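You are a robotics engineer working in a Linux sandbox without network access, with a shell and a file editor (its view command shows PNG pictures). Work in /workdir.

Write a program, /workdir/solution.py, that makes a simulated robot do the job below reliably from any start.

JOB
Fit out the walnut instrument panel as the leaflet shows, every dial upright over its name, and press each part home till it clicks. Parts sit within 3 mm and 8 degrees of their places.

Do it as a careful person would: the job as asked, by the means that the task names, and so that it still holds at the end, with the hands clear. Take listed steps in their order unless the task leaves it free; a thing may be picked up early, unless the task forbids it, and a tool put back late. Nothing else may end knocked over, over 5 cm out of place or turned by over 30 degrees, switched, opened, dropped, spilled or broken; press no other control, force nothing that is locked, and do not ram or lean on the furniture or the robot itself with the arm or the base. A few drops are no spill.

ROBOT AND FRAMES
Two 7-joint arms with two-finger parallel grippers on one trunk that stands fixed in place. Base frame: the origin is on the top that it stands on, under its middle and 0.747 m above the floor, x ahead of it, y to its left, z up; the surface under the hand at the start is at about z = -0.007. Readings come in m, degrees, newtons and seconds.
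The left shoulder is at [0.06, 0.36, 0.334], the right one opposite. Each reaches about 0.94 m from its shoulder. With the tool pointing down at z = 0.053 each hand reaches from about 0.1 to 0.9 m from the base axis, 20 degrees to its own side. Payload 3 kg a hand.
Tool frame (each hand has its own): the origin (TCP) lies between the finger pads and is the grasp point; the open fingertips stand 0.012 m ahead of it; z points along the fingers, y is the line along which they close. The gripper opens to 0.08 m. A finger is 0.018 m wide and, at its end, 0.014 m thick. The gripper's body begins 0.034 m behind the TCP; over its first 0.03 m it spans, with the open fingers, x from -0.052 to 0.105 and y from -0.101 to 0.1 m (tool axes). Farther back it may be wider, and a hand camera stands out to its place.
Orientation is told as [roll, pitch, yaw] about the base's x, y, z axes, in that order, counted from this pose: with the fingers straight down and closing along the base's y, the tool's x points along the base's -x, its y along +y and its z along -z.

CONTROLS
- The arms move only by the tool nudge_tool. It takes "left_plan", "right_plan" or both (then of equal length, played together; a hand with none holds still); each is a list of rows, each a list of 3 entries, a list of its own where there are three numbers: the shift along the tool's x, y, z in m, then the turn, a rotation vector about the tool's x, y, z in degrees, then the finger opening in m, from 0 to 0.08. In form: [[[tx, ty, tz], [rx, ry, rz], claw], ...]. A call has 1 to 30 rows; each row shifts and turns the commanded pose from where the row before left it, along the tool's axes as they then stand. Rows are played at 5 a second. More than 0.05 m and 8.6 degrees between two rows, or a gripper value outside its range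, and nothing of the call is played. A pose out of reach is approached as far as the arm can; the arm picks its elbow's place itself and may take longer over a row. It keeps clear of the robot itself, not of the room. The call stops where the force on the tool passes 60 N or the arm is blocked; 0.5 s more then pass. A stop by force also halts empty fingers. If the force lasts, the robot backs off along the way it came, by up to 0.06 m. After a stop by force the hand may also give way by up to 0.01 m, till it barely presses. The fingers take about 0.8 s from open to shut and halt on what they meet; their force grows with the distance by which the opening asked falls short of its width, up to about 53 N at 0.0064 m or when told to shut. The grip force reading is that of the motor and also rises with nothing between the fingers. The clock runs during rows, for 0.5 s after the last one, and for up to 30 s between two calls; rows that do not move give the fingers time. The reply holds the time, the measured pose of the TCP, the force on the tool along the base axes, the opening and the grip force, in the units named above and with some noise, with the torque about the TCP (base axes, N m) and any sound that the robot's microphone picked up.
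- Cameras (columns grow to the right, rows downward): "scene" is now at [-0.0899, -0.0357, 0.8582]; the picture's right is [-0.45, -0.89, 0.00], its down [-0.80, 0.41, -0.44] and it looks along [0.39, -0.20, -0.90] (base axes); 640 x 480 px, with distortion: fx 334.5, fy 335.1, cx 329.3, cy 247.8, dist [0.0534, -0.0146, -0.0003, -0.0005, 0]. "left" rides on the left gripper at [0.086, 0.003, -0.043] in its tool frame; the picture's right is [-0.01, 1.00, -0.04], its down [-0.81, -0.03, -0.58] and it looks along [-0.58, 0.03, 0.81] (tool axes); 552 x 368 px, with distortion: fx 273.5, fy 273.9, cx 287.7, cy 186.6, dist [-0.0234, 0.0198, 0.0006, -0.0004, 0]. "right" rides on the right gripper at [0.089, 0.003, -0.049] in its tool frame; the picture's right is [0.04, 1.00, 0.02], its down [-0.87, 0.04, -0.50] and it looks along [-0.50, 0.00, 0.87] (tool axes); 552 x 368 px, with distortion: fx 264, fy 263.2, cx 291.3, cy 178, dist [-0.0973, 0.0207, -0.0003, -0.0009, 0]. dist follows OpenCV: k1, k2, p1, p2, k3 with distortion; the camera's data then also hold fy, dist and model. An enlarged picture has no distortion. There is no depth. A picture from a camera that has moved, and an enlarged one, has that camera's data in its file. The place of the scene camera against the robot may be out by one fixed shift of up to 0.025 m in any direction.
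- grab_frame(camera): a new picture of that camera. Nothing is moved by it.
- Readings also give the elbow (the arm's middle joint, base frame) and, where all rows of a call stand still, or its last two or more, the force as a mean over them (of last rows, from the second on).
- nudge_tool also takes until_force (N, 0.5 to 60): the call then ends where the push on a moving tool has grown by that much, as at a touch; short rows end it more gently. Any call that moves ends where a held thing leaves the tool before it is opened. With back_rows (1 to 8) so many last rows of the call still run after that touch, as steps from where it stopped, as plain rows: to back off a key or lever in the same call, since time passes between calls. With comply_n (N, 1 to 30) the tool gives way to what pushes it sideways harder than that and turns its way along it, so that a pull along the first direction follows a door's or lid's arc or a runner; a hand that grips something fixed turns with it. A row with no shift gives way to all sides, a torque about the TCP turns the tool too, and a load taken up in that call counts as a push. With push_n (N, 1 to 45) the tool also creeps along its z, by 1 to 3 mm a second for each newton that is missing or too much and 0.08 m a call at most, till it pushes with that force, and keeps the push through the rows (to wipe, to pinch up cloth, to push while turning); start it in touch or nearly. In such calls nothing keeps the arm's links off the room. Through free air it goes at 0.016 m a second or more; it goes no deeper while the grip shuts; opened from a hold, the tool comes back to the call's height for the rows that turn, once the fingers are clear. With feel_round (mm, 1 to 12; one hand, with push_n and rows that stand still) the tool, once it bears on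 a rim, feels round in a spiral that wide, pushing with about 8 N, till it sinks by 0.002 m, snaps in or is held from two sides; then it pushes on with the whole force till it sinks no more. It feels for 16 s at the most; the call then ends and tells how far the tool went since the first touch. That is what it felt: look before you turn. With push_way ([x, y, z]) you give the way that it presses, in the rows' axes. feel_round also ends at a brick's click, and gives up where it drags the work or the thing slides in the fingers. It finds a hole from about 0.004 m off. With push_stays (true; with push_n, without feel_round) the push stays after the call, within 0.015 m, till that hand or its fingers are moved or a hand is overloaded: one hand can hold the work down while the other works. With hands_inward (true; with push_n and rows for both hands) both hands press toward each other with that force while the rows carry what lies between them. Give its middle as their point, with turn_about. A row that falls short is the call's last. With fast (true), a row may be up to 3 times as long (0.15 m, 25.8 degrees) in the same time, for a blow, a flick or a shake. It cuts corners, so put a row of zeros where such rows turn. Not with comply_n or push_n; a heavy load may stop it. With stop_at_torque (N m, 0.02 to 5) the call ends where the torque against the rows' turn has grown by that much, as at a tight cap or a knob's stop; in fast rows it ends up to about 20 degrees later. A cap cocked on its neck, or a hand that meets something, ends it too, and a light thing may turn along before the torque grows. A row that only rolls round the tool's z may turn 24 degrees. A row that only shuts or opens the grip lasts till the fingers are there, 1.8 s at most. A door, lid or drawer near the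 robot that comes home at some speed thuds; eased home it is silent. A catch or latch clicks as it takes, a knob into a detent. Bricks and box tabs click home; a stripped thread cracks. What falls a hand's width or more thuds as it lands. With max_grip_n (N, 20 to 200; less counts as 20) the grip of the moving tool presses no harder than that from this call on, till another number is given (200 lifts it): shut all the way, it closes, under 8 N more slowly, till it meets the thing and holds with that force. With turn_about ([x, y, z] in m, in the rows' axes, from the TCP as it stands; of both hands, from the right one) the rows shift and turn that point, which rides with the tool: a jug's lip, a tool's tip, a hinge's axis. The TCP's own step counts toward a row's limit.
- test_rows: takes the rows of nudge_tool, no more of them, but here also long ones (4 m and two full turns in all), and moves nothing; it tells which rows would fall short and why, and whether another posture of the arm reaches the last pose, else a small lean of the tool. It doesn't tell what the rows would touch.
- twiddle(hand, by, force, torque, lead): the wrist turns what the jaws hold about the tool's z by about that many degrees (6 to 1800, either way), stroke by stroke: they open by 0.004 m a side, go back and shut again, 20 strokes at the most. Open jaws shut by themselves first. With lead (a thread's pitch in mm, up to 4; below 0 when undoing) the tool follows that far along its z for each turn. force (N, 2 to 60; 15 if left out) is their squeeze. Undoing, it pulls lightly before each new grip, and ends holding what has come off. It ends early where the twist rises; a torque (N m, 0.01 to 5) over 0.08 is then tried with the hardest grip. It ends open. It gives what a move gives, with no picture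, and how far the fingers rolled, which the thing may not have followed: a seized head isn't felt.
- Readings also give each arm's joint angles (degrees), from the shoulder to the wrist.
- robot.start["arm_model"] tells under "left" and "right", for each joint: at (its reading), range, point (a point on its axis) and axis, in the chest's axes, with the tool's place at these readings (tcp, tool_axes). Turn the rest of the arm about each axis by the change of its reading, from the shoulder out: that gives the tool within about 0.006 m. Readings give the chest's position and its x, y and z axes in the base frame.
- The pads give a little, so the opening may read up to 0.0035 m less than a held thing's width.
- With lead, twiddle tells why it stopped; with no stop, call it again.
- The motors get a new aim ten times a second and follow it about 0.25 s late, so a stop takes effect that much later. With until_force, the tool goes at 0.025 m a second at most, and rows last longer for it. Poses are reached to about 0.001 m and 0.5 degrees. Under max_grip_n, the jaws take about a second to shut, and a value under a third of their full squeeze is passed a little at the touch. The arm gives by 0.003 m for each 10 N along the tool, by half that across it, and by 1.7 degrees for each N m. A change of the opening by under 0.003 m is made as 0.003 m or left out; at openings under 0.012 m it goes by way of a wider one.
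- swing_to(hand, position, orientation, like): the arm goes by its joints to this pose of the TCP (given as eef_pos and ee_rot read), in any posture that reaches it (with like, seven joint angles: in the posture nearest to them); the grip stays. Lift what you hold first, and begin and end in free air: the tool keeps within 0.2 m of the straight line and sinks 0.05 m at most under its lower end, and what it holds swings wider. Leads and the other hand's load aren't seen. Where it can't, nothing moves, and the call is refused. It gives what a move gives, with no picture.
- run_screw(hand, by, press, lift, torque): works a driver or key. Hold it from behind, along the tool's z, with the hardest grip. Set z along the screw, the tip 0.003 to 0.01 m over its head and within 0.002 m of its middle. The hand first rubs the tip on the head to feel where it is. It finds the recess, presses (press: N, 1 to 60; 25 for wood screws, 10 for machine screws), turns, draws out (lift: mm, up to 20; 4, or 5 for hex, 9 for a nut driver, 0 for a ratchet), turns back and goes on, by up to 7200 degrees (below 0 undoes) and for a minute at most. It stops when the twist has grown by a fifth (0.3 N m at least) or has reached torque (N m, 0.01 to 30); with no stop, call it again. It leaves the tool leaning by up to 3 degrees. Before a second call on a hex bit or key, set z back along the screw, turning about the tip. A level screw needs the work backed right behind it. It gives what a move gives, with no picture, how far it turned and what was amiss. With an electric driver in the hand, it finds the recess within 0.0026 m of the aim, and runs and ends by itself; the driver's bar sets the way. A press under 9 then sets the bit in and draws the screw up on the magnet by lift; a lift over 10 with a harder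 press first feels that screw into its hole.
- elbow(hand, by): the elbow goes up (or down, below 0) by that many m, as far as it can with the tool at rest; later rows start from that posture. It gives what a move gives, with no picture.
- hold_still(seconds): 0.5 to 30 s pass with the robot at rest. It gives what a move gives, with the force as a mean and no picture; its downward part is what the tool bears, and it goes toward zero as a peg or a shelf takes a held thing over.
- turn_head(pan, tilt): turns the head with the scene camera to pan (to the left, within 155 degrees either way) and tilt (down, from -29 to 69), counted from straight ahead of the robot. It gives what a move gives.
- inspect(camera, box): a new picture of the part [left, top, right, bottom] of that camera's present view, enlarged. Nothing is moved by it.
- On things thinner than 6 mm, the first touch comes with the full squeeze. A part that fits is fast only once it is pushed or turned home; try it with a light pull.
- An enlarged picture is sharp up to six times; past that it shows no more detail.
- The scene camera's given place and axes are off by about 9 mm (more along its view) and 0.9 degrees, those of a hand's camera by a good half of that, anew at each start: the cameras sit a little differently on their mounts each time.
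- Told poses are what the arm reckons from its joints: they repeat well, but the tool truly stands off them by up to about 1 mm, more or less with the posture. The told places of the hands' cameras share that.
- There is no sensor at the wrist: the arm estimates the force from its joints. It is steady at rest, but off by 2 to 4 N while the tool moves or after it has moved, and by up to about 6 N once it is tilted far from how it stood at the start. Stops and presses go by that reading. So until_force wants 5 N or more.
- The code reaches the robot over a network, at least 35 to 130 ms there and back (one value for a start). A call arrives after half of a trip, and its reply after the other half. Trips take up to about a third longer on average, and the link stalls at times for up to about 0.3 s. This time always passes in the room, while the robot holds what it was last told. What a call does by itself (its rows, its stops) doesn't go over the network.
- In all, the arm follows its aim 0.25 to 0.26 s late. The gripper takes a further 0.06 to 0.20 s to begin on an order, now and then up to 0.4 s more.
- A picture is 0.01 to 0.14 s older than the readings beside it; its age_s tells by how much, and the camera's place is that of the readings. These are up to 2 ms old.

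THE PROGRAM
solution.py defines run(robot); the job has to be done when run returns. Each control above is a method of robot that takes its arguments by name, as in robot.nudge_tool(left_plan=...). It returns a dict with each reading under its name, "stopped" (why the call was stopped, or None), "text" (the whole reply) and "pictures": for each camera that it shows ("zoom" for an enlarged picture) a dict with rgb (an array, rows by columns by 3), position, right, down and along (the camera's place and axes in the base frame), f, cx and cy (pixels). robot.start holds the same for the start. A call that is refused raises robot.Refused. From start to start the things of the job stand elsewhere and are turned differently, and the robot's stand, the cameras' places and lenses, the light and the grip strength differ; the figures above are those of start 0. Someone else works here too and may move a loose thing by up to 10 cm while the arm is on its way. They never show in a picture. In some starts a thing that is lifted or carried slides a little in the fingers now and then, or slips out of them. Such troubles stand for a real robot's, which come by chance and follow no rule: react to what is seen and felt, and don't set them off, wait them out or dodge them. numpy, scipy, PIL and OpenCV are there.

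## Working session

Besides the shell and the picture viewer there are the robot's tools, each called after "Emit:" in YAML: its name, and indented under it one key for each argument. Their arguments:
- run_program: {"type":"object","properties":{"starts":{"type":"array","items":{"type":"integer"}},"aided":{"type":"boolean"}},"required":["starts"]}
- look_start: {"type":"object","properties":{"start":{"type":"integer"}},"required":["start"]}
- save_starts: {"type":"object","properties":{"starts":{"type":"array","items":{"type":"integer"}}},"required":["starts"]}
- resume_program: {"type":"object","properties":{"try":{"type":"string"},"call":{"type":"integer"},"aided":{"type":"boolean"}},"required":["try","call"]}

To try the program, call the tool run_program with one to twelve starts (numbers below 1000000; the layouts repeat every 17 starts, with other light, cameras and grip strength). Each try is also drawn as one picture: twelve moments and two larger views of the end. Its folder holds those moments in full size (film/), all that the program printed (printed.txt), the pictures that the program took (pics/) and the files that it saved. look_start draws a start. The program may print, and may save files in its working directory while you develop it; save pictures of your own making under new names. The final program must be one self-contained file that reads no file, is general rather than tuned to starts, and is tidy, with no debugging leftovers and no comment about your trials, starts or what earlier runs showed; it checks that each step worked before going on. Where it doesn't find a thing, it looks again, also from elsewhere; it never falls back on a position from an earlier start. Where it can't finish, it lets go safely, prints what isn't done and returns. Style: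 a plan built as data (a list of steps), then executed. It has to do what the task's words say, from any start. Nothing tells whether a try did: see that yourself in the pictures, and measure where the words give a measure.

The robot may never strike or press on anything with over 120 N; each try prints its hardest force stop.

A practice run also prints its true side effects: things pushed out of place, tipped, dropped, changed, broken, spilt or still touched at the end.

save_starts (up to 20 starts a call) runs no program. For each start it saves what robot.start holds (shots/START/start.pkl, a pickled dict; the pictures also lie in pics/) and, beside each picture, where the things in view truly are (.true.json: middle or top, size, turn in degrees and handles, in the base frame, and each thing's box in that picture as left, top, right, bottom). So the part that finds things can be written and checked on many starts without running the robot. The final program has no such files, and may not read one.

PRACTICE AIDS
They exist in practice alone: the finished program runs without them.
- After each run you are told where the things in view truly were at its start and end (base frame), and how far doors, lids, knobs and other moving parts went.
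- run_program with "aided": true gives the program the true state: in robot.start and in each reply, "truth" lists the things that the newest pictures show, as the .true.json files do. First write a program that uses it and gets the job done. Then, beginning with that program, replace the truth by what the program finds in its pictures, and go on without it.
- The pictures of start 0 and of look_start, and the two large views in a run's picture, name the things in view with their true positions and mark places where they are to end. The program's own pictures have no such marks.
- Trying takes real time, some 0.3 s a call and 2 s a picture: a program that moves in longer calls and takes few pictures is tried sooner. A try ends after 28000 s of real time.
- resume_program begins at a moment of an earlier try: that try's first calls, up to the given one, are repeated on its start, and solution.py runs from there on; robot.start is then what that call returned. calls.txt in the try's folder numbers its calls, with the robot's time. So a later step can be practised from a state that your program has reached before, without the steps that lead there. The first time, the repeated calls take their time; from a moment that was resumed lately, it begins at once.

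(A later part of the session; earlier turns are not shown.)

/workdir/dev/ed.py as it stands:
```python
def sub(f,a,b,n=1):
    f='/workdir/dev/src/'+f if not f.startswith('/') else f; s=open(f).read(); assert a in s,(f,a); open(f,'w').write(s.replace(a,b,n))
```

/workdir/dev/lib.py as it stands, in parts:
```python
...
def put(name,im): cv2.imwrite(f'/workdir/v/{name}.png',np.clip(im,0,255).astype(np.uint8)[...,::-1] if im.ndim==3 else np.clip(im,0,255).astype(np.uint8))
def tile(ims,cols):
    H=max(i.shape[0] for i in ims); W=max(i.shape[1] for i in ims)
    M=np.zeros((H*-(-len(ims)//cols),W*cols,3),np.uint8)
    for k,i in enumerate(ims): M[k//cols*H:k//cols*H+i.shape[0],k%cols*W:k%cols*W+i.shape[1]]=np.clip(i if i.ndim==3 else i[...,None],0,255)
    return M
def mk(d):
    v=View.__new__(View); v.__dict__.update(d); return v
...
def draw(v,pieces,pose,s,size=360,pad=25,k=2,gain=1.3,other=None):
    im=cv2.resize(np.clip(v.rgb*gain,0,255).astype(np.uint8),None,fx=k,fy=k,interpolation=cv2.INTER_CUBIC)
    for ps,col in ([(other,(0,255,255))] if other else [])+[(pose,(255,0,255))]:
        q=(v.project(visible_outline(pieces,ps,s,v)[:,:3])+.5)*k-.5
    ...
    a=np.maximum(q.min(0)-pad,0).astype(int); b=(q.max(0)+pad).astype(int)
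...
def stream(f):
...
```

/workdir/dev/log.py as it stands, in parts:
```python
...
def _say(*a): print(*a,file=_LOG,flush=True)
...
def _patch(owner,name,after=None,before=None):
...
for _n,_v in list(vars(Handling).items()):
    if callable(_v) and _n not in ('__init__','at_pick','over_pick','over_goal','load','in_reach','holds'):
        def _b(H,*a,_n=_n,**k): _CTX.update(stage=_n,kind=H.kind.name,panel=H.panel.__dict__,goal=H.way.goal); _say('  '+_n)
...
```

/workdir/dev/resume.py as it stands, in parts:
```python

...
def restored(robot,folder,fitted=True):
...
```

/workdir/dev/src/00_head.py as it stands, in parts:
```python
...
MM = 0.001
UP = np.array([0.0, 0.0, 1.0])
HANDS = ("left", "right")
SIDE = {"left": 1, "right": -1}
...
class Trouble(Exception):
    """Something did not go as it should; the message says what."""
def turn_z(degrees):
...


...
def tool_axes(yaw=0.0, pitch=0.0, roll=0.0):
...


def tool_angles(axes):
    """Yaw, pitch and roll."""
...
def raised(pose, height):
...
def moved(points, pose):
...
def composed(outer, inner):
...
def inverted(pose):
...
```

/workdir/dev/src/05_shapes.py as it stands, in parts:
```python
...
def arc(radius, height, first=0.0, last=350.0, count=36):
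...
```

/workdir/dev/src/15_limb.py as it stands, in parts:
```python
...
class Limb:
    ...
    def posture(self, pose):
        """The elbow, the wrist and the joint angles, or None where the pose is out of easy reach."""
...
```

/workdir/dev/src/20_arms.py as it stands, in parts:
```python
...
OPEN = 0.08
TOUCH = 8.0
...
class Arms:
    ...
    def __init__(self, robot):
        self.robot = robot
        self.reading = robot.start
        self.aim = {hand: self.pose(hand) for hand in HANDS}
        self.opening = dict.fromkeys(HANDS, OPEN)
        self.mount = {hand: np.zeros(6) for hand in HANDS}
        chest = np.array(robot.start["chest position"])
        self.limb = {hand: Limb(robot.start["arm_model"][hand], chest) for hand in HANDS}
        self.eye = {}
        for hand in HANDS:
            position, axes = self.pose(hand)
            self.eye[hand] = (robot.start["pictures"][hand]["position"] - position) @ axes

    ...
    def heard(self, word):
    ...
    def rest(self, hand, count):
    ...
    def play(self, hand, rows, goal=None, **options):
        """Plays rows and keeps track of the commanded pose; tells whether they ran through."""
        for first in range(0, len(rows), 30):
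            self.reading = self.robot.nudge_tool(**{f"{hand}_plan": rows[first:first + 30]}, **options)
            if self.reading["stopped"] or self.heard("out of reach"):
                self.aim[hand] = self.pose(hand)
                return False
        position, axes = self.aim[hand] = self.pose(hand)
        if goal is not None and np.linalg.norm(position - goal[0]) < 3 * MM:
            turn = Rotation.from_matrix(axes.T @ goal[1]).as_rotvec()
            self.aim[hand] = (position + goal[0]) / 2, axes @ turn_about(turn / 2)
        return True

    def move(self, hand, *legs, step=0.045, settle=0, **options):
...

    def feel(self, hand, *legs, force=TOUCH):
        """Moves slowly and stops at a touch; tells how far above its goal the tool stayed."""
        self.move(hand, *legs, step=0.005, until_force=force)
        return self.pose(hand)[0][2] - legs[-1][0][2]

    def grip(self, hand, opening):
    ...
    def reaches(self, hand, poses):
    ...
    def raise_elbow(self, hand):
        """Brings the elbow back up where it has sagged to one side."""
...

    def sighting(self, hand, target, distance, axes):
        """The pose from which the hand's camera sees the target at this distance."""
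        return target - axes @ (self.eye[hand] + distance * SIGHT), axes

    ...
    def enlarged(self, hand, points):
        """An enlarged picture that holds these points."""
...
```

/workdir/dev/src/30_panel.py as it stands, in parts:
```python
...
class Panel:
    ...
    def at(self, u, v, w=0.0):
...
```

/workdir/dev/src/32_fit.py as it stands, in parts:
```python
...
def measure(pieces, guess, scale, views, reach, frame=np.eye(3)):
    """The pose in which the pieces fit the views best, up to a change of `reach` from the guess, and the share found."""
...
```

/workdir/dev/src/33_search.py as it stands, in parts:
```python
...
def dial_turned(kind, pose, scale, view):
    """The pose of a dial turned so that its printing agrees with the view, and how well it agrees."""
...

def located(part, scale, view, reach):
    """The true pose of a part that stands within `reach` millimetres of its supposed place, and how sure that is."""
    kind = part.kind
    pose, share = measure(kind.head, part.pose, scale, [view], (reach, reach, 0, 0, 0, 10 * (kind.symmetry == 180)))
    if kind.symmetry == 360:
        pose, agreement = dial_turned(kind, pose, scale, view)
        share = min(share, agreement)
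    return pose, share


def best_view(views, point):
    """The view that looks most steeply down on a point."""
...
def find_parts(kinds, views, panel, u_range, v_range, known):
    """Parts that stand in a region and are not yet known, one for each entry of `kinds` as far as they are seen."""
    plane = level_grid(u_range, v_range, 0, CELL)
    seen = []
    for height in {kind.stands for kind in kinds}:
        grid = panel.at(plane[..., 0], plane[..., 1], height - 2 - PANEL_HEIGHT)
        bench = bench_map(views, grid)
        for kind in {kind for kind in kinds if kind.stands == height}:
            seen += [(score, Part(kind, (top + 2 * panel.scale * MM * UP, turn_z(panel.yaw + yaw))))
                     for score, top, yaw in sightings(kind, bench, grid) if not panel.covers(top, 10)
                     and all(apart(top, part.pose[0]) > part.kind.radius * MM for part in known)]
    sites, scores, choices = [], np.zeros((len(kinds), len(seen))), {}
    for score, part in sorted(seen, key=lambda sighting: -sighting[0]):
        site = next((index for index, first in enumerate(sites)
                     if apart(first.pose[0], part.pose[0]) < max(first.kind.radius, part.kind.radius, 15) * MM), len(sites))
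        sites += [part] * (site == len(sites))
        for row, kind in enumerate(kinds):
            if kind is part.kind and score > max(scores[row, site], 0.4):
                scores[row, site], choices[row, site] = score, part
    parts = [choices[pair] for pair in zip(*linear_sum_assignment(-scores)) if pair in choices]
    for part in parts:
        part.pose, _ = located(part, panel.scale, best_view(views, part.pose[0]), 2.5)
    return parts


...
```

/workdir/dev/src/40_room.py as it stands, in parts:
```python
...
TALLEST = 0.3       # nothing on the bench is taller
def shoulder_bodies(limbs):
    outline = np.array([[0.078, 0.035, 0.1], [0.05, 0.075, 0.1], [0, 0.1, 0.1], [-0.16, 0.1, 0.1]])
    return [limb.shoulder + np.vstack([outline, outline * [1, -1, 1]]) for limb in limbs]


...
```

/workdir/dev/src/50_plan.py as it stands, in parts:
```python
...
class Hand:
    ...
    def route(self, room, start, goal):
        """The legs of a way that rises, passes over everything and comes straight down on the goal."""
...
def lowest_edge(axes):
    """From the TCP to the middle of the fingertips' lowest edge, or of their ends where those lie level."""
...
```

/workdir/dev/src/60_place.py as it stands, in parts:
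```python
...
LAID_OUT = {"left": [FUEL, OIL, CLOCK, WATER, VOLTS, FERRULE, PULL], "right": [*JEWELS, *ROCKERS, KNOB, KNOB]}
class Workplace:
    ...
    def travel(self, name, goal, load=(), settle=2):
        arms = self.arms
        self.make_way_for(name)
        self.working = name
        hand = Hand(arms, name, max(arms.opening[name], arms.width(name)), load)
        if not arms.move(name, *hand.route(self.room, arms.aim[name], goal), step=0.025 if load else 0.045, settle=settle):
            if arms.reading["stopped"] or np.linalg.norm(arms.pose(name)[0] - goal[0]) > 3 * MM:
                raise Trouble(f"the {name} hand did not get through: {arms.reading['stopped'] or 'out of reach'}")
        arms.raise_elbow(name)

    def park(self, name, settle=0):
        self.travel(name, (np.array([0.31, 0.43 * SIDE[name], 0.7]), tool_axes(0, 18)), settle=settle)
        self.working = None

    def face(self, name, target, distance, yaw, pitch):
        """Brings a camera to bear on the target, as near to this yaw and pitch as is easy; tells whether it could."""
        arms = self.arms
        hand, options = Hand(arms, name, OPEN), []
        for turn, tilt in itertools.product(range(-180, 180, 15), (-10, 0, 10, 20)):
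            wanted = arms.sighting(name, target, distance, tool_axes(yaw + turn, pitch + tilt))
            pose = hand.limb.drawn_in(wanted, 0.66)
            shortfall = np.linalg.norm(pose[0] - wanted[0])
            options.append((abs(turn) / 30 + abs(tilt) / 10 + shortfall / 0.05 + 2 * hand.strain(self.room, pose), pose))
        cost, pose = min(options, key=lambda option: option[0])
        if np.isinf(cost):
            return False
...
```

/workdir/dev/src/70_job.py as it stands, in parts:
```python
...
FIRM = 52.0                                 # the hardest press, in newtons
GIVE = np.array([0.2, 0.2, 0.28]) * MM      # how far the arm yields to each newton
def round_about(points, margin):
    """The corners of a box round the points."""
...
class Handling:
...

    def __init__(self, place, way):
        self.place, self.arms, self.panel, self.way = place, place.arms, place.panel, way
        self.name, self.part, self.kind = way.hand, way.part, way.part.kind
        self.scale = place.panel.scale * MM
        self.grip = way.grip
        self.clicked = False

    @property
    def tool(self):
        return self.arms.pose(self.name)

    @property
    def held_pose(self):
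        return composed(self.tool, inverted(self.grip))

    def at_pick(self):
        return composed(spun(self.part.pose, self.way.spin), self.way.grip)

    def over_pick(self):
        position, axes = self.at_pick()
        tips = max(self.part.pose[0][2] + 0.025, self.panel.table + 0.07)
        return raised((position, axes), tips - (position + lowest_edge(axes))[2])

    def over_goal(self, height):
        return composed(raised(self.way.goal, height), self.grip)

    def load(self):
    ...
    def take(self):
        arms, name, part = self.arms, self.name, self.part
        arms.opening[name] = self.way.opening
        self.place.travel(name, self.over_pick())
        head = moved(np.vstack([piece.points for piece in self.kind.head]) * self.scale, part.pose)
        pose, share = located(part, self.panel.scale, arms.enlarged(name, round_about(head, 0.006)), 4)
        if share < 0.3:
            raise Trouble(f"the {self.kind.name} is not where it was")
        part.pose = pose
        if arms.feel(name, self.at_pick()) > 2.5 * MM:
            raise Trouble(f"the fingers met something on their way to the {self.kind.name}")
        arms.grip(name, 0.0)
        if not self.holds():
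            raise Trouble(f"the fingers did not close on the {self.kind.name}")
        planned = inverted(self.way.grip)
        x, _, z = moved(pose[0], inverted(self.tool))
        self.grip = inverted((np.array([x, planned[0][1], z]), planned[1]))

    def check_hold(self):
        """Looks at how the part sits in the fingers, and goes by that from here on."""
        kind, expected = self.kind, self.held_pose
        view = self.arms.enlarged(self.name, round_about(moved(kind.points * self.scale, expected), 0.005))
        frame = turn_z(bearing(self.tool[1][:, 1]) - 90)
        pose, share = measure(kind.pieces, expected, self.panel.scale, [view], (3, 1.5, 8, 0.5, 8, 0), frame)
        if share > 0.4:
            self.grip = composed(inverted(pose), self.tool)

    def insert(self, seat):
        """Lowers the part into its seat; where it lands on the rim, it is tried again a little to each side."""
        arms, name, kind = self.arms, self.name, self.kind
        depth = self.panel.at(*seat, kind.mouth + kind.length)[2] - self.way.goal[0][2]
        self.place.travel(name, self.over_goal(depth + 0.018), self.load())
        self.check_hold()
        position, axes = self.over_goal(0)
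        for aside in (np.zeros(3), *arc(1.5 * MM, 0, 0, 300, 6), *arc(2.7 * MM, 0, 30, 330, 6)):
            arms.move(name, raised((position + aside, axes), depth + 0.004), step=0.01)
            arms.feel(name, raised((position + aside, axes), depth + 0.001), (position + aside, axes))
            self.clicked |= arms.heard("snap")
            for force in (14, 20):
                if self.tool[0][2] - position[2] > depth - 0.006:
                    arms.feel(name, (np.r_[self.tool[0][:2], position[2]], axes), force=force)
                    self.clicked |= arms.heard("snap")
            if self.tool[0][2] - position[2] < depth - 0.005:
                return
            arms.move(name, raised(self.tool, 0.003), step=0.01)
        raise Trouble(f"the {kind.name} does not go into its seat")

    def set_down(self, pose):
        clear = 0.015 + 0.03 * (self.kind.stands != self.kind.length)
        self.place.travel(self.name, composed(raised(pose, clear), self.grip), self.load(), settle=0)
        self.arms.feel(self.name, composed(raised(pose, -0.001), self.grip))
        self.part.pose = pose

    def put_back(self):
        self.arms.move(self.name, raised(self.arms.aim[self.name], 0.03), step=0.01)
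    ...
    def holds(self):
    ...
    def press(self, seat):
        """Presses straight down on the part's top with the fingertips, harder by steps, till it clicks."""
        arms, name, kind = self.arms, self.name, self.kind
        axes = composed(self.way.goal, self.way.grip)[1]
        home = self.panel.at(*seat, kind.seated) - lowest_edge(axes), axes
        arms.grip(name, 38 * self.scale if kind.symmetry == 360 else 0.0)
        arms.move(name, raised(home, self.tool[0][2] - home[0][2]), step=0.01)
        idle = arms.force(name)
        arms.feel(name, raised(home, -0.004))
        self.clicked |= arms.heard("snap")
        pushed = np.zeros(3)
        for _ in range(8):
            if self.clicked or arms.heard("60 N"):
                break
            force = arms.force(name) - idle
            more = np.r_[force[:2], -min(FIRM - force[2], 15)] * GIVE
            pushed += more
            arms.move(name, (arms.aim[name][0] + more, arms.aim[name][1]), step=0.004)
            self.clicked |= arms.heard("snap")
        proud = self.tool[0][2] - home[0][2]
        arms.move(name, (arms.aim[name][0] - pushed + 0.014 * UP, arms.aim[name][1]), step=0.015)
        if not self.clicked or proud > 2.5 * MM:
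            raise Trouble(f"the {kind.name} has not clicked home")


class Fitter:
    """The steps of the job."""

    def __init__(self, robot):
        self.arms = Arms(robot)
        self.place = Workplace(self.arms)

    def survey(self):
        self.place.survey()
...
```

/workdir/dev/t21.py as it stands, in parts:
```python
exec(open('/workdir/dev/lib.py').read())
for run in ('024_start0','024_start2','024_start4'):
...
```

```bash
cd /workdir
cat > /tmp/e.py <<'E'
exec(open('dev/ed.py').read())
sub('20_arms.py','''    def feel(self, hand, *legs, force=TOUCH):
        """Moves slowly and stops at a touch; tells how far above its goal the tool stayed."""
        self.move(hand, *legs, step=0.005, until_force=force)
        return self.pose(hand)[0][2] - legs[-1][0][2]
''','''    def feel(self, hand, *legs, step=0.004, force=TOUCH):
        """Moves slowly and stops at a touch; tells how far above its goal the tool stayed."""
        self.move(hand, *legs, step=step, until_force=force)
        return self.pose(hand)[0][2] - legs[-1][0][2]

    def feel_round(self, hand, width):
        """Bears down lightly and circles till what the hand holds sinks in."""
        self.play(hand, self.rest(hand, 2), push_n=TOUCH + 2, feel_round=width, push_way=(-UP @ self.aim[hand][1]).tolist())
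''')
sub('40_room.py','''    outline = np.array([[0.078, 0.035, 0.1], [0.05, 0.075, 0.1], [0, 0.1, 0.1], [-0.16, 0.1, 0.1]])''',
'''    outline = np.vstack([arc(0.105, 0.1, 0, 90, 7), [-0.16, 0.105, 0.1]])''')
sub('70_job.py','''    def over_pick(self):
        position, axes = self.at_pick()
        tips = max(self.part.pose[0][2] + 0.025, self.panel.table + 0.07)
        return raised((position, axes), tips - (position + lowest_edge(axes))[2])
''','''    def over_pick(self):
        """Two poses straight above the grasp: one for a steep view of the part and one for a close view."""
        position, axes = self.at_pick()
        tips = max(self.part.pose[0][2] + 0.02, self.panel.table + 0.065)
        low = tips - (position + lowest_edge(axes))[2]
        eye = moved(self.arms.eye[self.name], (position, axes)) - self.part.pose[0]
        return [raised((position, axes), lift) for lift in (max(1.9 * np.hypot(*eye[:2]) - eye[2], low + 0.05), low)]
''')
sub('70_job.py','''        self.place.travel(name, self.over_pick())
        head = moved(np.vstack([piece.points for piece in self.kind.head]) * self.scale, part.pose)
        pose, share = located(part, self.panel.scale, arms.enlarged(name, round_about(head, 0.006)), 4)
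        if share < 0.3:
            raise Trouble(f"the {self.kind.name} is not where it was")
        part.pose = pose
''','''        views = []
        for hover, reach in zip(self.over_pick(), ((5, 5, 0), (1.9, 1.9, 1.9))):
            self.place.travel(name, hover)
            head = moved(np.vstack([piece.points for piece in self.kind.head]) * self.scale, part.pose)
            views.append(arms.enlarged(name, round_about(head, 0.007)))
            pose, share = located(part, self.panel.scale, views, reach)
            if share < 0.3:
                raise Trouble(f"the {self.kind.name} is not where it was")
            part.pose = pose
''')
sub('33_search.py','''def located(part, scale, view, reach):
    """The true pose of a part that stands within `reach` millimetres of its supposed place, and how sure that is."""
    kind = part.kind
    pose, share = measure(kind.head, part.pose, scale, [view], (reach, reach, 0, 0, 0, 10 * (kind.symmetry == 180)))
    if kind.symmetry == 360:
        pose, agreement = dial_turned(kind, pose, scale, view)''','''def located(part, scale, views, reach):
    """The true pose of a part that stands within `reach` millimetres of its supposed place, and how sure that is."""
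    kind = part.kind
    pose, share = measure(kind.head, part.pose, scale, views, (*reach, 0, 0, 10 * (kind.symmetry == 180)))
    if kind.symmetry == 360:
        pose, agreement = dial_turned(kind, pose, scale, views[0])''')
sub('33_search.py','located(part, panel.scale, best_view(views, part.pose[0]), 2.5)','located(part, panel.scale, [best_view(views, part.pose[0])], (2.5, 2.5, 0))')
sub('70_job.py','''        pose, share = measure(kind.pieces, expected, self.panel.scale, [view], (3, 1.5, 8, 0.5, 8, 0), frame)
        if share > 0.4:
            self.grip = composed(inverted(pose), self.tool)
''','''        pose, share = measure(kind.pieces, expected, self.panel.scale, [view], (1, 1, 0.3, 0.5, 1, 0), frame)
        slid, better = measure(kind.pieces, expected, self.panel.scale, [view], (3, 1.5, 8, 0.5, 8, 0), frame)
        if better > max(share + 0.12, 0.45):
            pose = slid
        if kind.symmetry == 360:
            turned, agreement = dial_turned(kind, pose, self.panel.scale, view)
            pose = turned if agreement > 0.35 else pose
        self.grip = composed(inverted(pose), self.tool)
''')
s=open('dev/src/70_job.py').read()
a=s.index('    def insert('); b=s.index('    def set_down(')
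s=s[:a]+'''    def insert(self, seat):
        """Lowers the part into its seat; where it catches on the rim, the hand feels round for the way in."""
        arms, name, kind = self.arms, self.name, self.kind
        on_rim = self.panel.at(*seat, kind.mouth + kind.length)[2]
        depth = on_rim - self.way.goal[0][2]
        self.place.travel(name, self.over_goal(depth + 0.018), self.load())
        self.check_hold()
        position, axes = self.over_goal(0)
        lowest = composed(self.way.goal, self.way.grip)[0][2]
        for width in (2, 4, 6):
            arms.move(name, self.over_goal(depth + 0.006), step=0.008)
            arms.feel(name, (np.r_[position[:2], lowest], axes), step=0.0025)
            self.listen()
            if self.held_pose[0][2] > on_rim - 0.004:
                arms.feel_round(name, width)
                self.listen()
            if not self.holds():
                raise Trouble(f"the {kind.name} has slipped out of the fingers")
            if self.held_pose[0][2] < on_rim - 0.004:
                return
            arms.move(name, raised(self.tool, 0.006), step=0.008)
        raise Trouble(f"the {kind.name} does not go into its seat")

    def listen(self):
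        self.clicked |= self.arms.heard("snap")

'''+s[b:]
a=s.index('        arms.feel(name, raised(home, -0.004))'); b=s.index('class Fitter')
s=s[:a]+'''        arms.feel(name, raised(home, -0.004), step=0.002)
        self.listen()
        pushed = np.zeros(3)
        for _ in range(8 if kind.clicks else 4):
            if self.clicked or arms.heard("passed its limit"):
                break
            force = arms.force(name) - idle
            more = np.r_[force[:2], -min(FIRM - force[2], 15)] * GIVE
            pushed += more
            arms.move(name, (arms.aim[name][0] + more, arms.aim[name][1]), step=0.004)
            self.listen()
        proud = self.tool[0][2] - home[0][2]
        arms.move(name, (arms.aim[name][0] - pushed + 0.014 * UP, arms.aim[name][1]), step=0.015)
        if proud > 2.5 * MM or kind.clicks and not self.clicked:
            raise Trouble(f"the {kind.name} has not clicked home")


'''+s[b:]
open('dev/src/70_job.py','w').write(s)
sub('/workdir/dev/log.py',"'in_reach','holds')","'in_reach','holds','listen')")
E
python3 /tmp/e.py
cat > dev/x10.py <<'E'

# inject aiming errors at the seats
_rng=np.random.default_rng(1)
def _spoil(r,H):
    a=_rng.uniform(0,360); d=_rng.uniform(1.5,3)*MM
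    H.way.goal=(H.way.goal[0]+turn_z(a)[:,0]*d,H.way.goal[1]); _say('   note: spoiled by %.1f'%(d*1000))
_patch(Handling,'check_hold',_spoil)
E
dev/build.sh dev/log.py dev/x10.py
```

```text
(no output)
```

Emit:
run_program:
  starts: [5]
  aided: true

```text
start 5: the program ran to its end; ended at 927 s after 500 calls; force stops 1, the hardest at 80 N; side effects: none; picture: runs/030_start5/film.png
truly, at the start (base frame, m): cream choke pull middle [0.209, 0.26, 0.031], turned 133.0 degrees; fuel gauge middle [0.394, 0.279, 0.019], turned -78.0 degrees; oil gauge middle [0.231, 0.192, 0.023], turned -143.0 degrees; dash clock middle [0.465, 0.199, 0.027], turned -97.0 degrees; water gauge middle [0.143, 0.212, 0.021], turned -120.0 degrees; volt gauge middle [0.335, 0.147, 0.025], turned -58.0 degrees; green warning jewel middle [0.263, -0.474, 0.024], turned -151.0 degrees; red warning jewel middle [0.324, -0.538, 0.024], turned -44.0 degrees; blue warning jewel middle [0.265, -0.533, 0.024], turned 112.0 degrees; yellow warning jewel middle [0.234, -0.501, 0.024], turned -56.0 degrees; orange warning jewel middle [0.293, -0.506, 0.024], turned -5.0 degrees; green warning jewel middle [0.295, -0.565, 0.024], turned -144.0 degrees; black dash rocker middle [0.404, -0.568, 0.016], turned -79.0 degrees; red dash rocker middle [0.369, -0.429, 0.016], turned -115.0 degrees; black dash rocker middle [0.438, -0.514, 0.016], turned -107.0 degrees; black dash rocker middle [0.559, -0.429, 0.016], turned -86.0 degrees
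truly, at the end (base frame, m): cream choke pull middle [0.245, -0.144, 0.069], turned -152.0 degrees; fuel gauge middle [0.326, 0.014, 0.058], turned -84.0 degrees; oil gauge middle [0.333, -0.06, 0.054], turned -83.0 degrees; dash clock middle [0.341, -0.134, 0.05], turned -84.0 degrees; water gauge middle [0.349, -0.208, 0.056], turned -111.0 degrees; volt gauge middle [0.357, -0.282, 0.052], turned -84.0 degrees; green warning jewel middle [0.308, -0.324, 0.065], turned -122.0 degrees; red warning jewel middle [0.277, -0.028, 0.065], turned -13.0 degrees; blue warning jewel middle [0.285, -0.102, 0.065], turned 111.0 degrees; yellow warning jewel middle [0.293, -0.176, 0.065], turned -56.0 degrees; orange warning jewel middle [0.3, -0.25, 0.065], turned 24.0 degrees; green warning jewel middle [0.269, 0.046, 0.065], turned -144.0 degrees; black dash rocker middle [0.233, -0.033, 0.065], turned -84.0 degrees; red dash rocker middle [0.239, -0.089, 0.065], turned -84.0 degrees; black dash rocker middle [0.251, -0.2, 0.065], turned -84.0 degrees; black dash rocker middle [0.257, -0.255, 0.065], turned -84.0 degrees
```

```bash
cd /workdir && python3 dev/sum.py | cut -c1-220; grep "feel_round" $(ls -d runs/* | tail -1)/log.txt | cut -c1-420 | head -8
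```

```text
# runs/030_start5
cal {'left': 130, 'right': 166} [296.7 -138.4 68.0] -84.00 0.9790
fuel -152 L c0.1 g45/0 t.75 t.82 c.76 c.78
   note: spoiled by 2.9 SNAP@p(-3 6 20)
oil -76 R c1.0 g-150/0 t.85 t.83 c.62 c.69 dial -0.5/0.35
   note: spoiled by 2.9 !c0.1 SNAP@p(-4 -2 11)
clock 0 L c0.3 g30/0 t.89 t.90 c.69 c.70
   note: spoiled by 2.1 SNAP@p(0 -2 1)
water 76 R c1.7 g-150/-15 t.87 t.81 c.44 c.61 dial 28.5/0.35
   note: spoiled by 2.1 !c21.1
   *check_hold 277.4 r n2 [348.0 -207.1 82.0] [97 -13 -0]  F[-1 1 -1] w55.5/47 {'push_n': 10.0, 'feel_round': 2, 'push_way': [0.22835087011065575, 0.0050976239224770 SNAP@p(-1 1 -0)
volts 152 L c0.7 g-30/0 t.85 t.81 c.81 c.81
   note: spoiled by 1.5 SNAP@p(-1 1 13)
green jewel -190 R c3.2 g0/23 t.82 t.77 c.70 c.68
   note: spoiled by 2.3 !c18.6
   *check_hold 361.4 r n2 [270.1 45.2 85.2] [-9 23 -1]  F[-1 -0 -0] w15.6/48 {'push_n': 10.0, 'feel_round': 2, 'push_way': [-0.39233711660356146, -0.0016053905508386 SNAP@p(-6 -5 22)
red jewel -114 R c1.0 g0/8 t.78 t.64 c.71 c.60
   note: spoiled by 2.7 !c19.3 SNAP@c(0.001, -0.0033, -0.0195)
blue jewel -38 R c3.6 g0/30 t.94 t.90 c.60 c.63
   note: spoiled by 2.2 !c19.3
   *check_hold 429.0 r n2 [284.7 -102.6 85.5] [6 30 -0]  F[-1 1 1] w15.6/48 {'push_n': 10.0, 'feel_round': 2, 'push_way': [-0.5015107371594574, 0.001509973315117527, SNAP@p(-5 -2 27)
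yellow jewel 38 R c4.1 g0/40 t.77 t.66 c.62 c.68
   note: spoiled by 2.1 !c19.6
   *check_hold 464.2 r n2 [291.9 -176.5 86.0] [6 40 -0]  F[-2 1 3] w15.6/48 {'push_n': 10.0, 'feel_round': 2, 'push_way': [-0.6427876096865393, 0.004010980997430927, SNAP@p(-6 -3 30)
orange jewel 114 R c2.4 g0/23 t.76 t.69 c.64 c.61
   note: spoiled by 1.9 !c18.3 SNAP@c(-0.0003, -0.0012, -0.0189)
green jewel 190 R c2.8 g0/30 t.87 t.73 c.67 c.73
   note: spoiled by 1.9 !c18.6
   *check_hold 523.8 r n2 [309.2 -324.4 84.6] [6 30 0]  F[-1 0 2] w15.6/48 {'push_n': 10.0, 'feel_round': 2, 'push_way': [-0.4954586684324075, 0.0015160472216621812, SNAP@p(-5 3 24)
black rocker -114 R c0.5 g90/0 t.81 t.80 c.62 c.53 [0.9 0.4 6.3][0 -0.5 0]
   note: spoiled by 3.0 !c11.3
   *check_hold 558.5 r n2 [233.2 -33.7 80.3] [6 0 -0]  F[-2 0 7] w21.7/48 {'push_n': 10.0, 'feel_round': 2, 'push_way': [0.003490651415223732, 0.005235931932136121,  SNAP@p(-6 -9 32)
red rocker -57 R c4.0 g90/40 t.73 t.72 c.61 c.62
   note: spoiled by 2.6 !c10.9
   *check_hold 594.0 r n2 [239.1 -89.3 83.0] [6 40 0]  F[-2 0 2] w22.4/48 {'push_n': 10.0, 'feel_round': 2, 'push_way': [-0.6401096994849556, 0.004022704741811274, 0 SNAP@p(-5 -3 27)
black rocker 57 R c3.8 g90/30 t.73 t.71 c.35 c.32
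   note: spoiled by 1.9 !c10.3
   *check_hold 627.1 r n2 [250.7 -199.5 83.0] [6 29 -0]  F[-2 1 0] w22.0/48 {'push_n': 10.0, 'feel_round': 2, 'push_way': [-0.49545866843240743, 0.003032089825181605 SNAP@p(-1 0 10)
black rocker 114 R RELAY c3.2 g0/-15 t.66 t.62
black rocker 114 L c0.8 g90/8 t.76 [1.7 0 0][0 0 -0.2] t.75 c.66 c.68
   note: spoiled by 3.0 !c10.7
   *check_hold 705.0 l n2 [257.5 -254.9 81.5] [6 8 0]  F[2 -1 1] w21.7/49 {'push_n': 10.0, 'feel_round': 2, 'push_way': [-0.1374445460371467, 0.008643715992424413, 0 SNAP@p(-2 4 23)
ferrule 0 R c3.4 g0/16 t.82 t.86 c.67 c.64
   note: spoiled by 1.7 !c16.8 SNAP@p(-7 -6 38)
pull 0 R c2.4 g0/-22 t.91 t.70 c.84 c.89
   note: spoiled by 2.7
knob -174 R c0.8 g0/0 t.79 t.81 c.24 c.59
   note: spoiled by 2.9 !c8.8 SNAP@c(0.0009, 0.0004, -0.0085)
   !! no hand can bring the knob to its seat
knob 174 R RELAY c4.4 g0/-15 t.67 t.63
knob 174 L c1.4 g0/0 t.62 t.74 c.13 c.69
   note: spoiled by 2.3 !c6.6 SNAP@c(-0.0004, 0.0001, -0.0011)
   277.4 r n2 [348.0 -207.1 82.0] [97 -13 -0]  F[-1 1 -1] w55.5/47 {'push_n': 10.0, 'feel_round': 2, 'push_way': [0.22835087011065575, 0.005097623922477021, 0.9735655572944493]} stopped in row 2 (right hand): the force on the tool passed its limit at 80 N (the readings are from after the {'the right tool went since the first touch': [-0.0039, 0.0035, -0.0221]}
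   361.4 r n2 [270.1 45.2 85.2] [-9 23 -1]  F[-1 -0 -0] w15.6/48 {'push_n': 10.0, 'feel_round': 2, 'push_way': [-0.39233711660356146, -0.0016053905508386854, 0.9198200963538374]} stopped in row 2 (right hand): it sank and bears again, or is held from two sides; the commanded pose is now t {'the right tool went since the first touch': [0.0, 0.0009, -0.0171]}
   397.2 r n2 [277.8 -28.8 82.2] [6 9 0]  F[0 1 2] w15.6/48 {'push_n': 10.0, 'feel_round': 2, 'push_way': [-0.14435620100097324, -0.00345408959601398, 0.9895197605392373]} stopped in row 2 (right hand): it sank and bears again, or is held from two sides; the commanded pose is now t {'the right tool went since the first touch': [0.001, -0.0033, -0.0195], 'heard': 'snap'}
   429.0 r n2 [284.7 -102.6 85.5] [6 30 -0]  F[-1 1 1] w15.6/48 {'push_n': 10.0, 'feel_round': 2, 'push_way': [-0.5015107371594574, 0.001509973315117527, 0.8651501028690718]} stopped in row 2 (right hand): it sank and bears again, or is held from two sides; the commanded pose is now t {'the right tool went since the first touch': [0.0008, -0.0018, -0.0183]}
   464.2 r n2 [291.9 -176.5 86.0] [6 40 -0]  F[-2 1 3] w15.6/48 {'push_n': 10.0, 'feel_round': 2, 'push_way': [-0.6427876096865393, 0.004010980997430927, 0.766033942371292]} stopped in row 2 (right hand): it sank and bears again, or is held from two sides; the commanded pose is now t {'the right tool went since the first touch': [-0.0019, -0.0018, -0.0183]}
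   497.0 r n2 [300.7 -250.6 83.4] [6 23 -0]  F[-1 0 1] w15.6/48 {'push_n': 10.0, 'feel_round': 2, 'push_way': [-0.39073112848927366, -0.003213161569424073, 0.9204992454218672]} stopped in row 2 (right hand): it sank and bears again, or is held from two sides; the commanded pose is now t {'the right tool went since the first touch': [-0.0003, -0.0012, -0.0189], 'heard': 'snap'}
   523.8 r n2 [309.2 -324.4 84.6] [6 30 0]  F[-1 0 2] w15.6/48 {'push_n': 10.0, 'feel_round': 2, 'push_way': [-0.4954586684324075, 0.0015160472216621812, 0.8686301914370738]} stopped in row 2 (right hand): it sank and bears again, or is held from two sides; the commanded pose is now t {'the right tool went since the first touch': [0.0, 0.0017, -0.0183]}
   558.5 r n2 [233.2 -33.7 80.3] [6 0 -0]  F[-2 0 7] w21.7/48 {'push_n': 10.0, 'feel_round': 2, 'push_way': [0.003490651415223732, 0.005235931932136121, 0.9999801999887297]} stopped in row 2 (right hand): it sank and bears again, or is held from two sides; the commanded pose is now t {'the right tool went since the first touch': [0.002, -0.0015, -0.0124]}
```

```bash
cd /workdir && cat > dev/t20.py <<'E'
# usage: t20.py run 'python filter on m'  -> v/a.png overlays
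exec(open('/workdir/dev/lib.py').read())
KINDS={k.name:k for ks in LAID_OUT.values() for k in ks}
ims=[]
for i,m in enumerate(stream(glob.glob(f'runs/{sys.argv[1]}*/measures.pkl')[0])):
    kind,stage,share=m['kind'],m['stage'],m['result'][1]
    if eval(sys.argv[2]):
        v=mk(m['views'][-1]); K=KINDS[kind]
        im=draw(v,K.pieces if stage!='take' else K.head,m['result'][0],m['scale'],other=m['guess'],size=int(sys.argv[3]) if len(sys.argv)>3 else 330).copy()
        cv2.putText(im,'%d %s %s %.2f'%(i,kind[:6],stage[:5],share),(2,12),0,0.45,(255,255,0),1); ims.append(im)
put('a',tile(ims,min(len(ims),4)))
E
python3 dev/t20.py 030 "stage=='check_hold' and kind[:3] in ('wat','kno','oil')"
```

```text
(no output)
```

View /workdir/v/a.png

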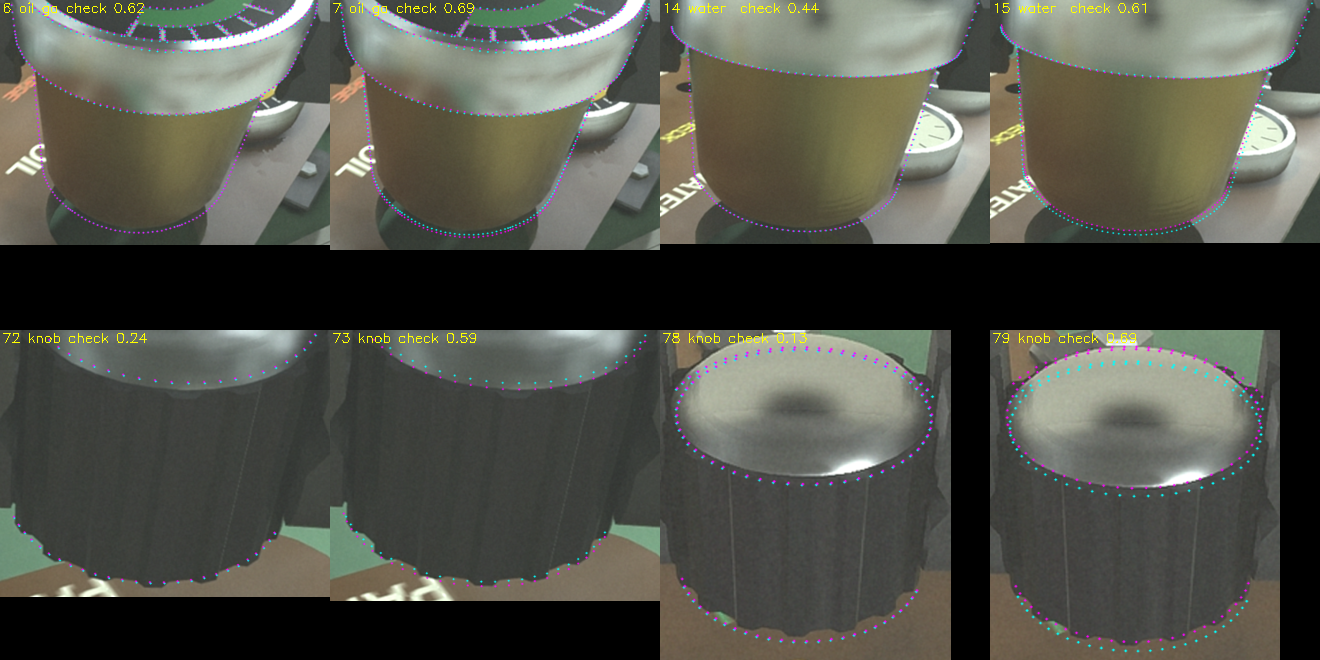

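```bash
cd /workdir
cat > /tmp/e.py <<'E'
exec(open('dev/ed.py').read())
sub('20_arms.py','push_n=TOUCH + 2,','push_n=TOUCH,')
sub('20_arms.py','''        self.opening = dict.fromkeys(HANDS, OPEN)
''','''        self.opening = dict.fromkeys(HANDS, OPEN)
        self.clicks = 0
''')
sub('20_arms.py','''            if self.reading["stopped"] or self.heard("out of reach"):''','''            self.clicks += self.heard("snap")
            if self.reading["stopped"] or self.heard("out of reach"):''')
sub('20_arms.py','''    def sighting(self''','''    def work_free(self, hand):
        """Leads an arm that cannot go on up and out, by the steepest way that is open."""
        self.reading = self.robot.elbow(hand=hand, by=0.3)
        position, axes = self.aim[hand] = self.pose(hand)
        for aside in (np.zeros(3), *arc(0.01, 0, 0, 315, 8), *arc(0.03, 0, 0, 315, 8)):
            poses = [(position + aside + height * UP, axes) for height in (0.01, 0.15)]
            if self.reaches(hand, poses):
                self.feel(hand, *poses, force=20)
                return

    def swing(self, hand, pose):
        """Goes to a pose by the joints, into the posture with the elbow up."""
        self.reading = self.robot.swing_to(hand=hand, position=pose[0].tolist(), orientation=tool_angles(pose[1])[::-1].tolist(),
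                                           like=self.limb[hand].posture(pose)[2].tolist())
        self.aim[hand] = self.pose(hand)

    def sighting(self''')
sub('60_place.py','''        if not arms.move(name, *hand.route(self.room, arms.aim[name], goal), step=0.025 if load else 0.045, settle=settle):
            if arms.reading["stopped"] or np.linalg.norm(arms.pose(name)[0] - goal[0]) > 3 * MM:
                raise Trouble(f"the {name} hand did not get through: {arms.reading['stopped'] or 'out of reach'}")
        arms.raise_elbow(name)

    def park(self, name, settle=0):
        self.travel(name, (np.array([0.31, 0.43 * SIDE[name], 0.7]), tool_axes(0, 18)), settle=settle)
        self.working = None
''','''        if not arms.move(name, *hand.route(self.room, arms.aim[name], goal), step=0.025 if load else 0.045, settle=settle):
            if arms.reading["stopped"] or np.linalg.norm(arms.pose(name)[0] - goal[0]) > 3 * MM:
                raise Trouble(f"the {name} hand did not get through ({arms.reading['stopped'] or 'out of reach'})")
        arms.raise_elbow(name)

    def park(self, name, settle=0):
        """Takes a hand out of the way, high over its own side of the bench."""
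        arms, rest = self.arms, (np.array([0.31, 0.43 * SIDE[name], 0.7]), tool_axes(0, 18))
        for _ in range(4):
            try:
                self.travel(name, rest, settle=settle)
                self.working = None
                return
            except Trouble:
                if arms.pose(name)[0][2] > TALLEST + 0.08:
                    arms.swing(name, rest)
                else:
                    arms.work_free(name)
        raise Trouble(f"the {name} arm is caught")
''')
s=open('dev/src/70_job.py').read()
a=s.index('        if kind.symmetry == 360:\n            turned'); b=s.index('        self.grip = composed(inverted(pose), self.tool)')
s=s[:a]+s[b:]
import re
s=re.sub(r' *self\.listen\(\)\n','',s)
s=s.replace('''    def listen(self):
        self.clicked |= self.arms.heard("snap")

''','').replace("        self.clicked = False\n","        self.clicks_before = place.arms.clicks\n")
s=s.replace('''    def at_pick(self):''','''    @property
    def clicked(self):
        return self.arms.clicks > self.clicks_before

    def at_pick(self):''')
open('dev/src/70_job.py','w').write(s)
E
python3 /tmp/e.py; grep -n "449.5\|450.5\|448.8" runs/024_start4/calls.txt
cat > dev/x11.py <<'E'

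def run(robot):
    F,W,A=restored(robot,'024_start4',False)
    A.opening['left']=0.03; W.working='left'
    A.grip('left',0.03)
    W.park('left')
E
dev/build.sh dev/log.py dev/resume.py dev/x11.py
```

```text
259:259 448.8 s nudge_tool
260:260 449.5 s nudge_tool
261:261 450.5 s nudge_tool
```

Emit:
resume_program:
  try: "024_start4"
  call: 261
  aided: true

```text
start 4: the program ran to its end; ended at 469 s after 11 calls; force stops 0; side effects: none; picture: runs/031_start4/film.png
truly, at the start (base frame, m): cream choke pull middle [0.442, 0.53, 0.034], turned -100.0 degrees; oil gauge middle [0.365, 0.443, 0.025], turned -130.0 degrees; dash clock middle [0.28, 0.432, 0.03], turned -91.0 degrees; water gauge middle [0.273, 0.571, 0.023], turned -89.0 degrees; volt gauge middle [0.534, 0.385, 0.027], turned -86.0 degrees; green warning jewel middle [0.237, -0.243, 0.026], turned 77.0 degrees; red warning jewel middle [0.236, -0.194, 0.026], turned 7.0 degrees; blue warning jewel middle [0.194, -0.244, 0.026], turned -149.0 degrees; yellow warning jewel middle [0.239, -0.292, 0.026], turned -17.0 degrees; orange warning jewel middle [0.193, -0.195, 0.026], turned -143.0 degrees; green warning jewel middle [0.195, -0.293, 0.026], turned -115.0 degrees; black dash rocker middle [0.336, -0.245, 0.017], turned 64.0 degrees; red dash rocker middle [0.339, -0.176, 0.017], turned 71.0 degrees; black dash rocker middle [0.314, -0.323, 0.017], turned -136.0 degrees; black dash rocker middle [0.432, -0.164, 0.017], turned -96.0 degrees; chrome choke ferrule middle [0.454, 0.571, 0.038], turned -2.0 degrees
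truly, at the end (base frame, m): cream choke pull middle [0.442, 0.53, 0.034], turned -100.0 degrees; fuel gauge middle [0.344, 0.3, 0.064], turned -93.0 degrees; oil gauge middle [0.34, 0.218, 0.06], turned -93.0 degrees; dash clock middle [0.337, 0.136, 0.056], turned -93.0 degrees; water gauge middle [0.333, 0.054, 0.062], turned -93.0 degrees; volt gauge middle [0.329, -0.029, 0.058], turned -91.0 degrees; green warning jewel middle [0.288, 0.344, 0.072], turned 32.0 degrees; red warning jewel middle [0.284, 0.262, 0.072], turned 52.0 degrees; blue warning jewel middle [0.28, 0.179, 0.072], turned -164.0 degrees; yellow warning jewel middle [0.276, 0.097, 0.072], turned 13.0 degrees; orange warning jewel middle [0.273, 0.015, 0.072], turned -98.0 degrees; green warning jewel middle [0.195, -0.292, 0.026], turned -114.0 degrees; black dash rocker middle [0.336, -0.245, 0.017], turned 64.0 degrees; red dash rocker middle [0.339, -0.176, 0.017], turned 71.0 degrees; black dash rocker middle [0.314, -0.323, 0.017], turned -136.0 degrees; black dash rocker middle [0.432, -0.164, 0.017], turned -96.0 degrees
```

```bash
cd /workdir && cut -c1-200 $(ls -d runs/* | tail -1)/log.txt | head -50
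```

```text
   451.6 l n1 [193.4 -293.1 55.5] [-152 -8 -0] e[0.0 -0.1 0.0] F[-1 1 -3] w30.2/0   
   452.4 l n30 [193.4 -293.1 55.5] [-152 -8 -0] e[-116.6 -723.1 -644.5] F[-1 1 -3] w30.2/0   {'left hand out of reach, approached as far as the arm can': "row 1 (row 1: the arm would meet the robot's 
!! TROUBLE the left hand did not get through (out of reach)
   test_rows: no left ["row 1, 2 (row 1: the arm would meet the robot's body; short by 0.009 m and 0.0 degrees; another posture of the arm reaches the last pose)"]
   462.9 l n42 [201.0 -294.3 204.3] [-152 -8 -0] e[-2.4 -1.2 -1.2] F[-0 1 -2] w30.2/0 {'until_force': 20}  
   468.6 l n26 [308.4 429.8 699.9] [-0 18 -0] e[-1.6 -0.2 -0.1] F[0 -1 -2] w30.2/0   
```

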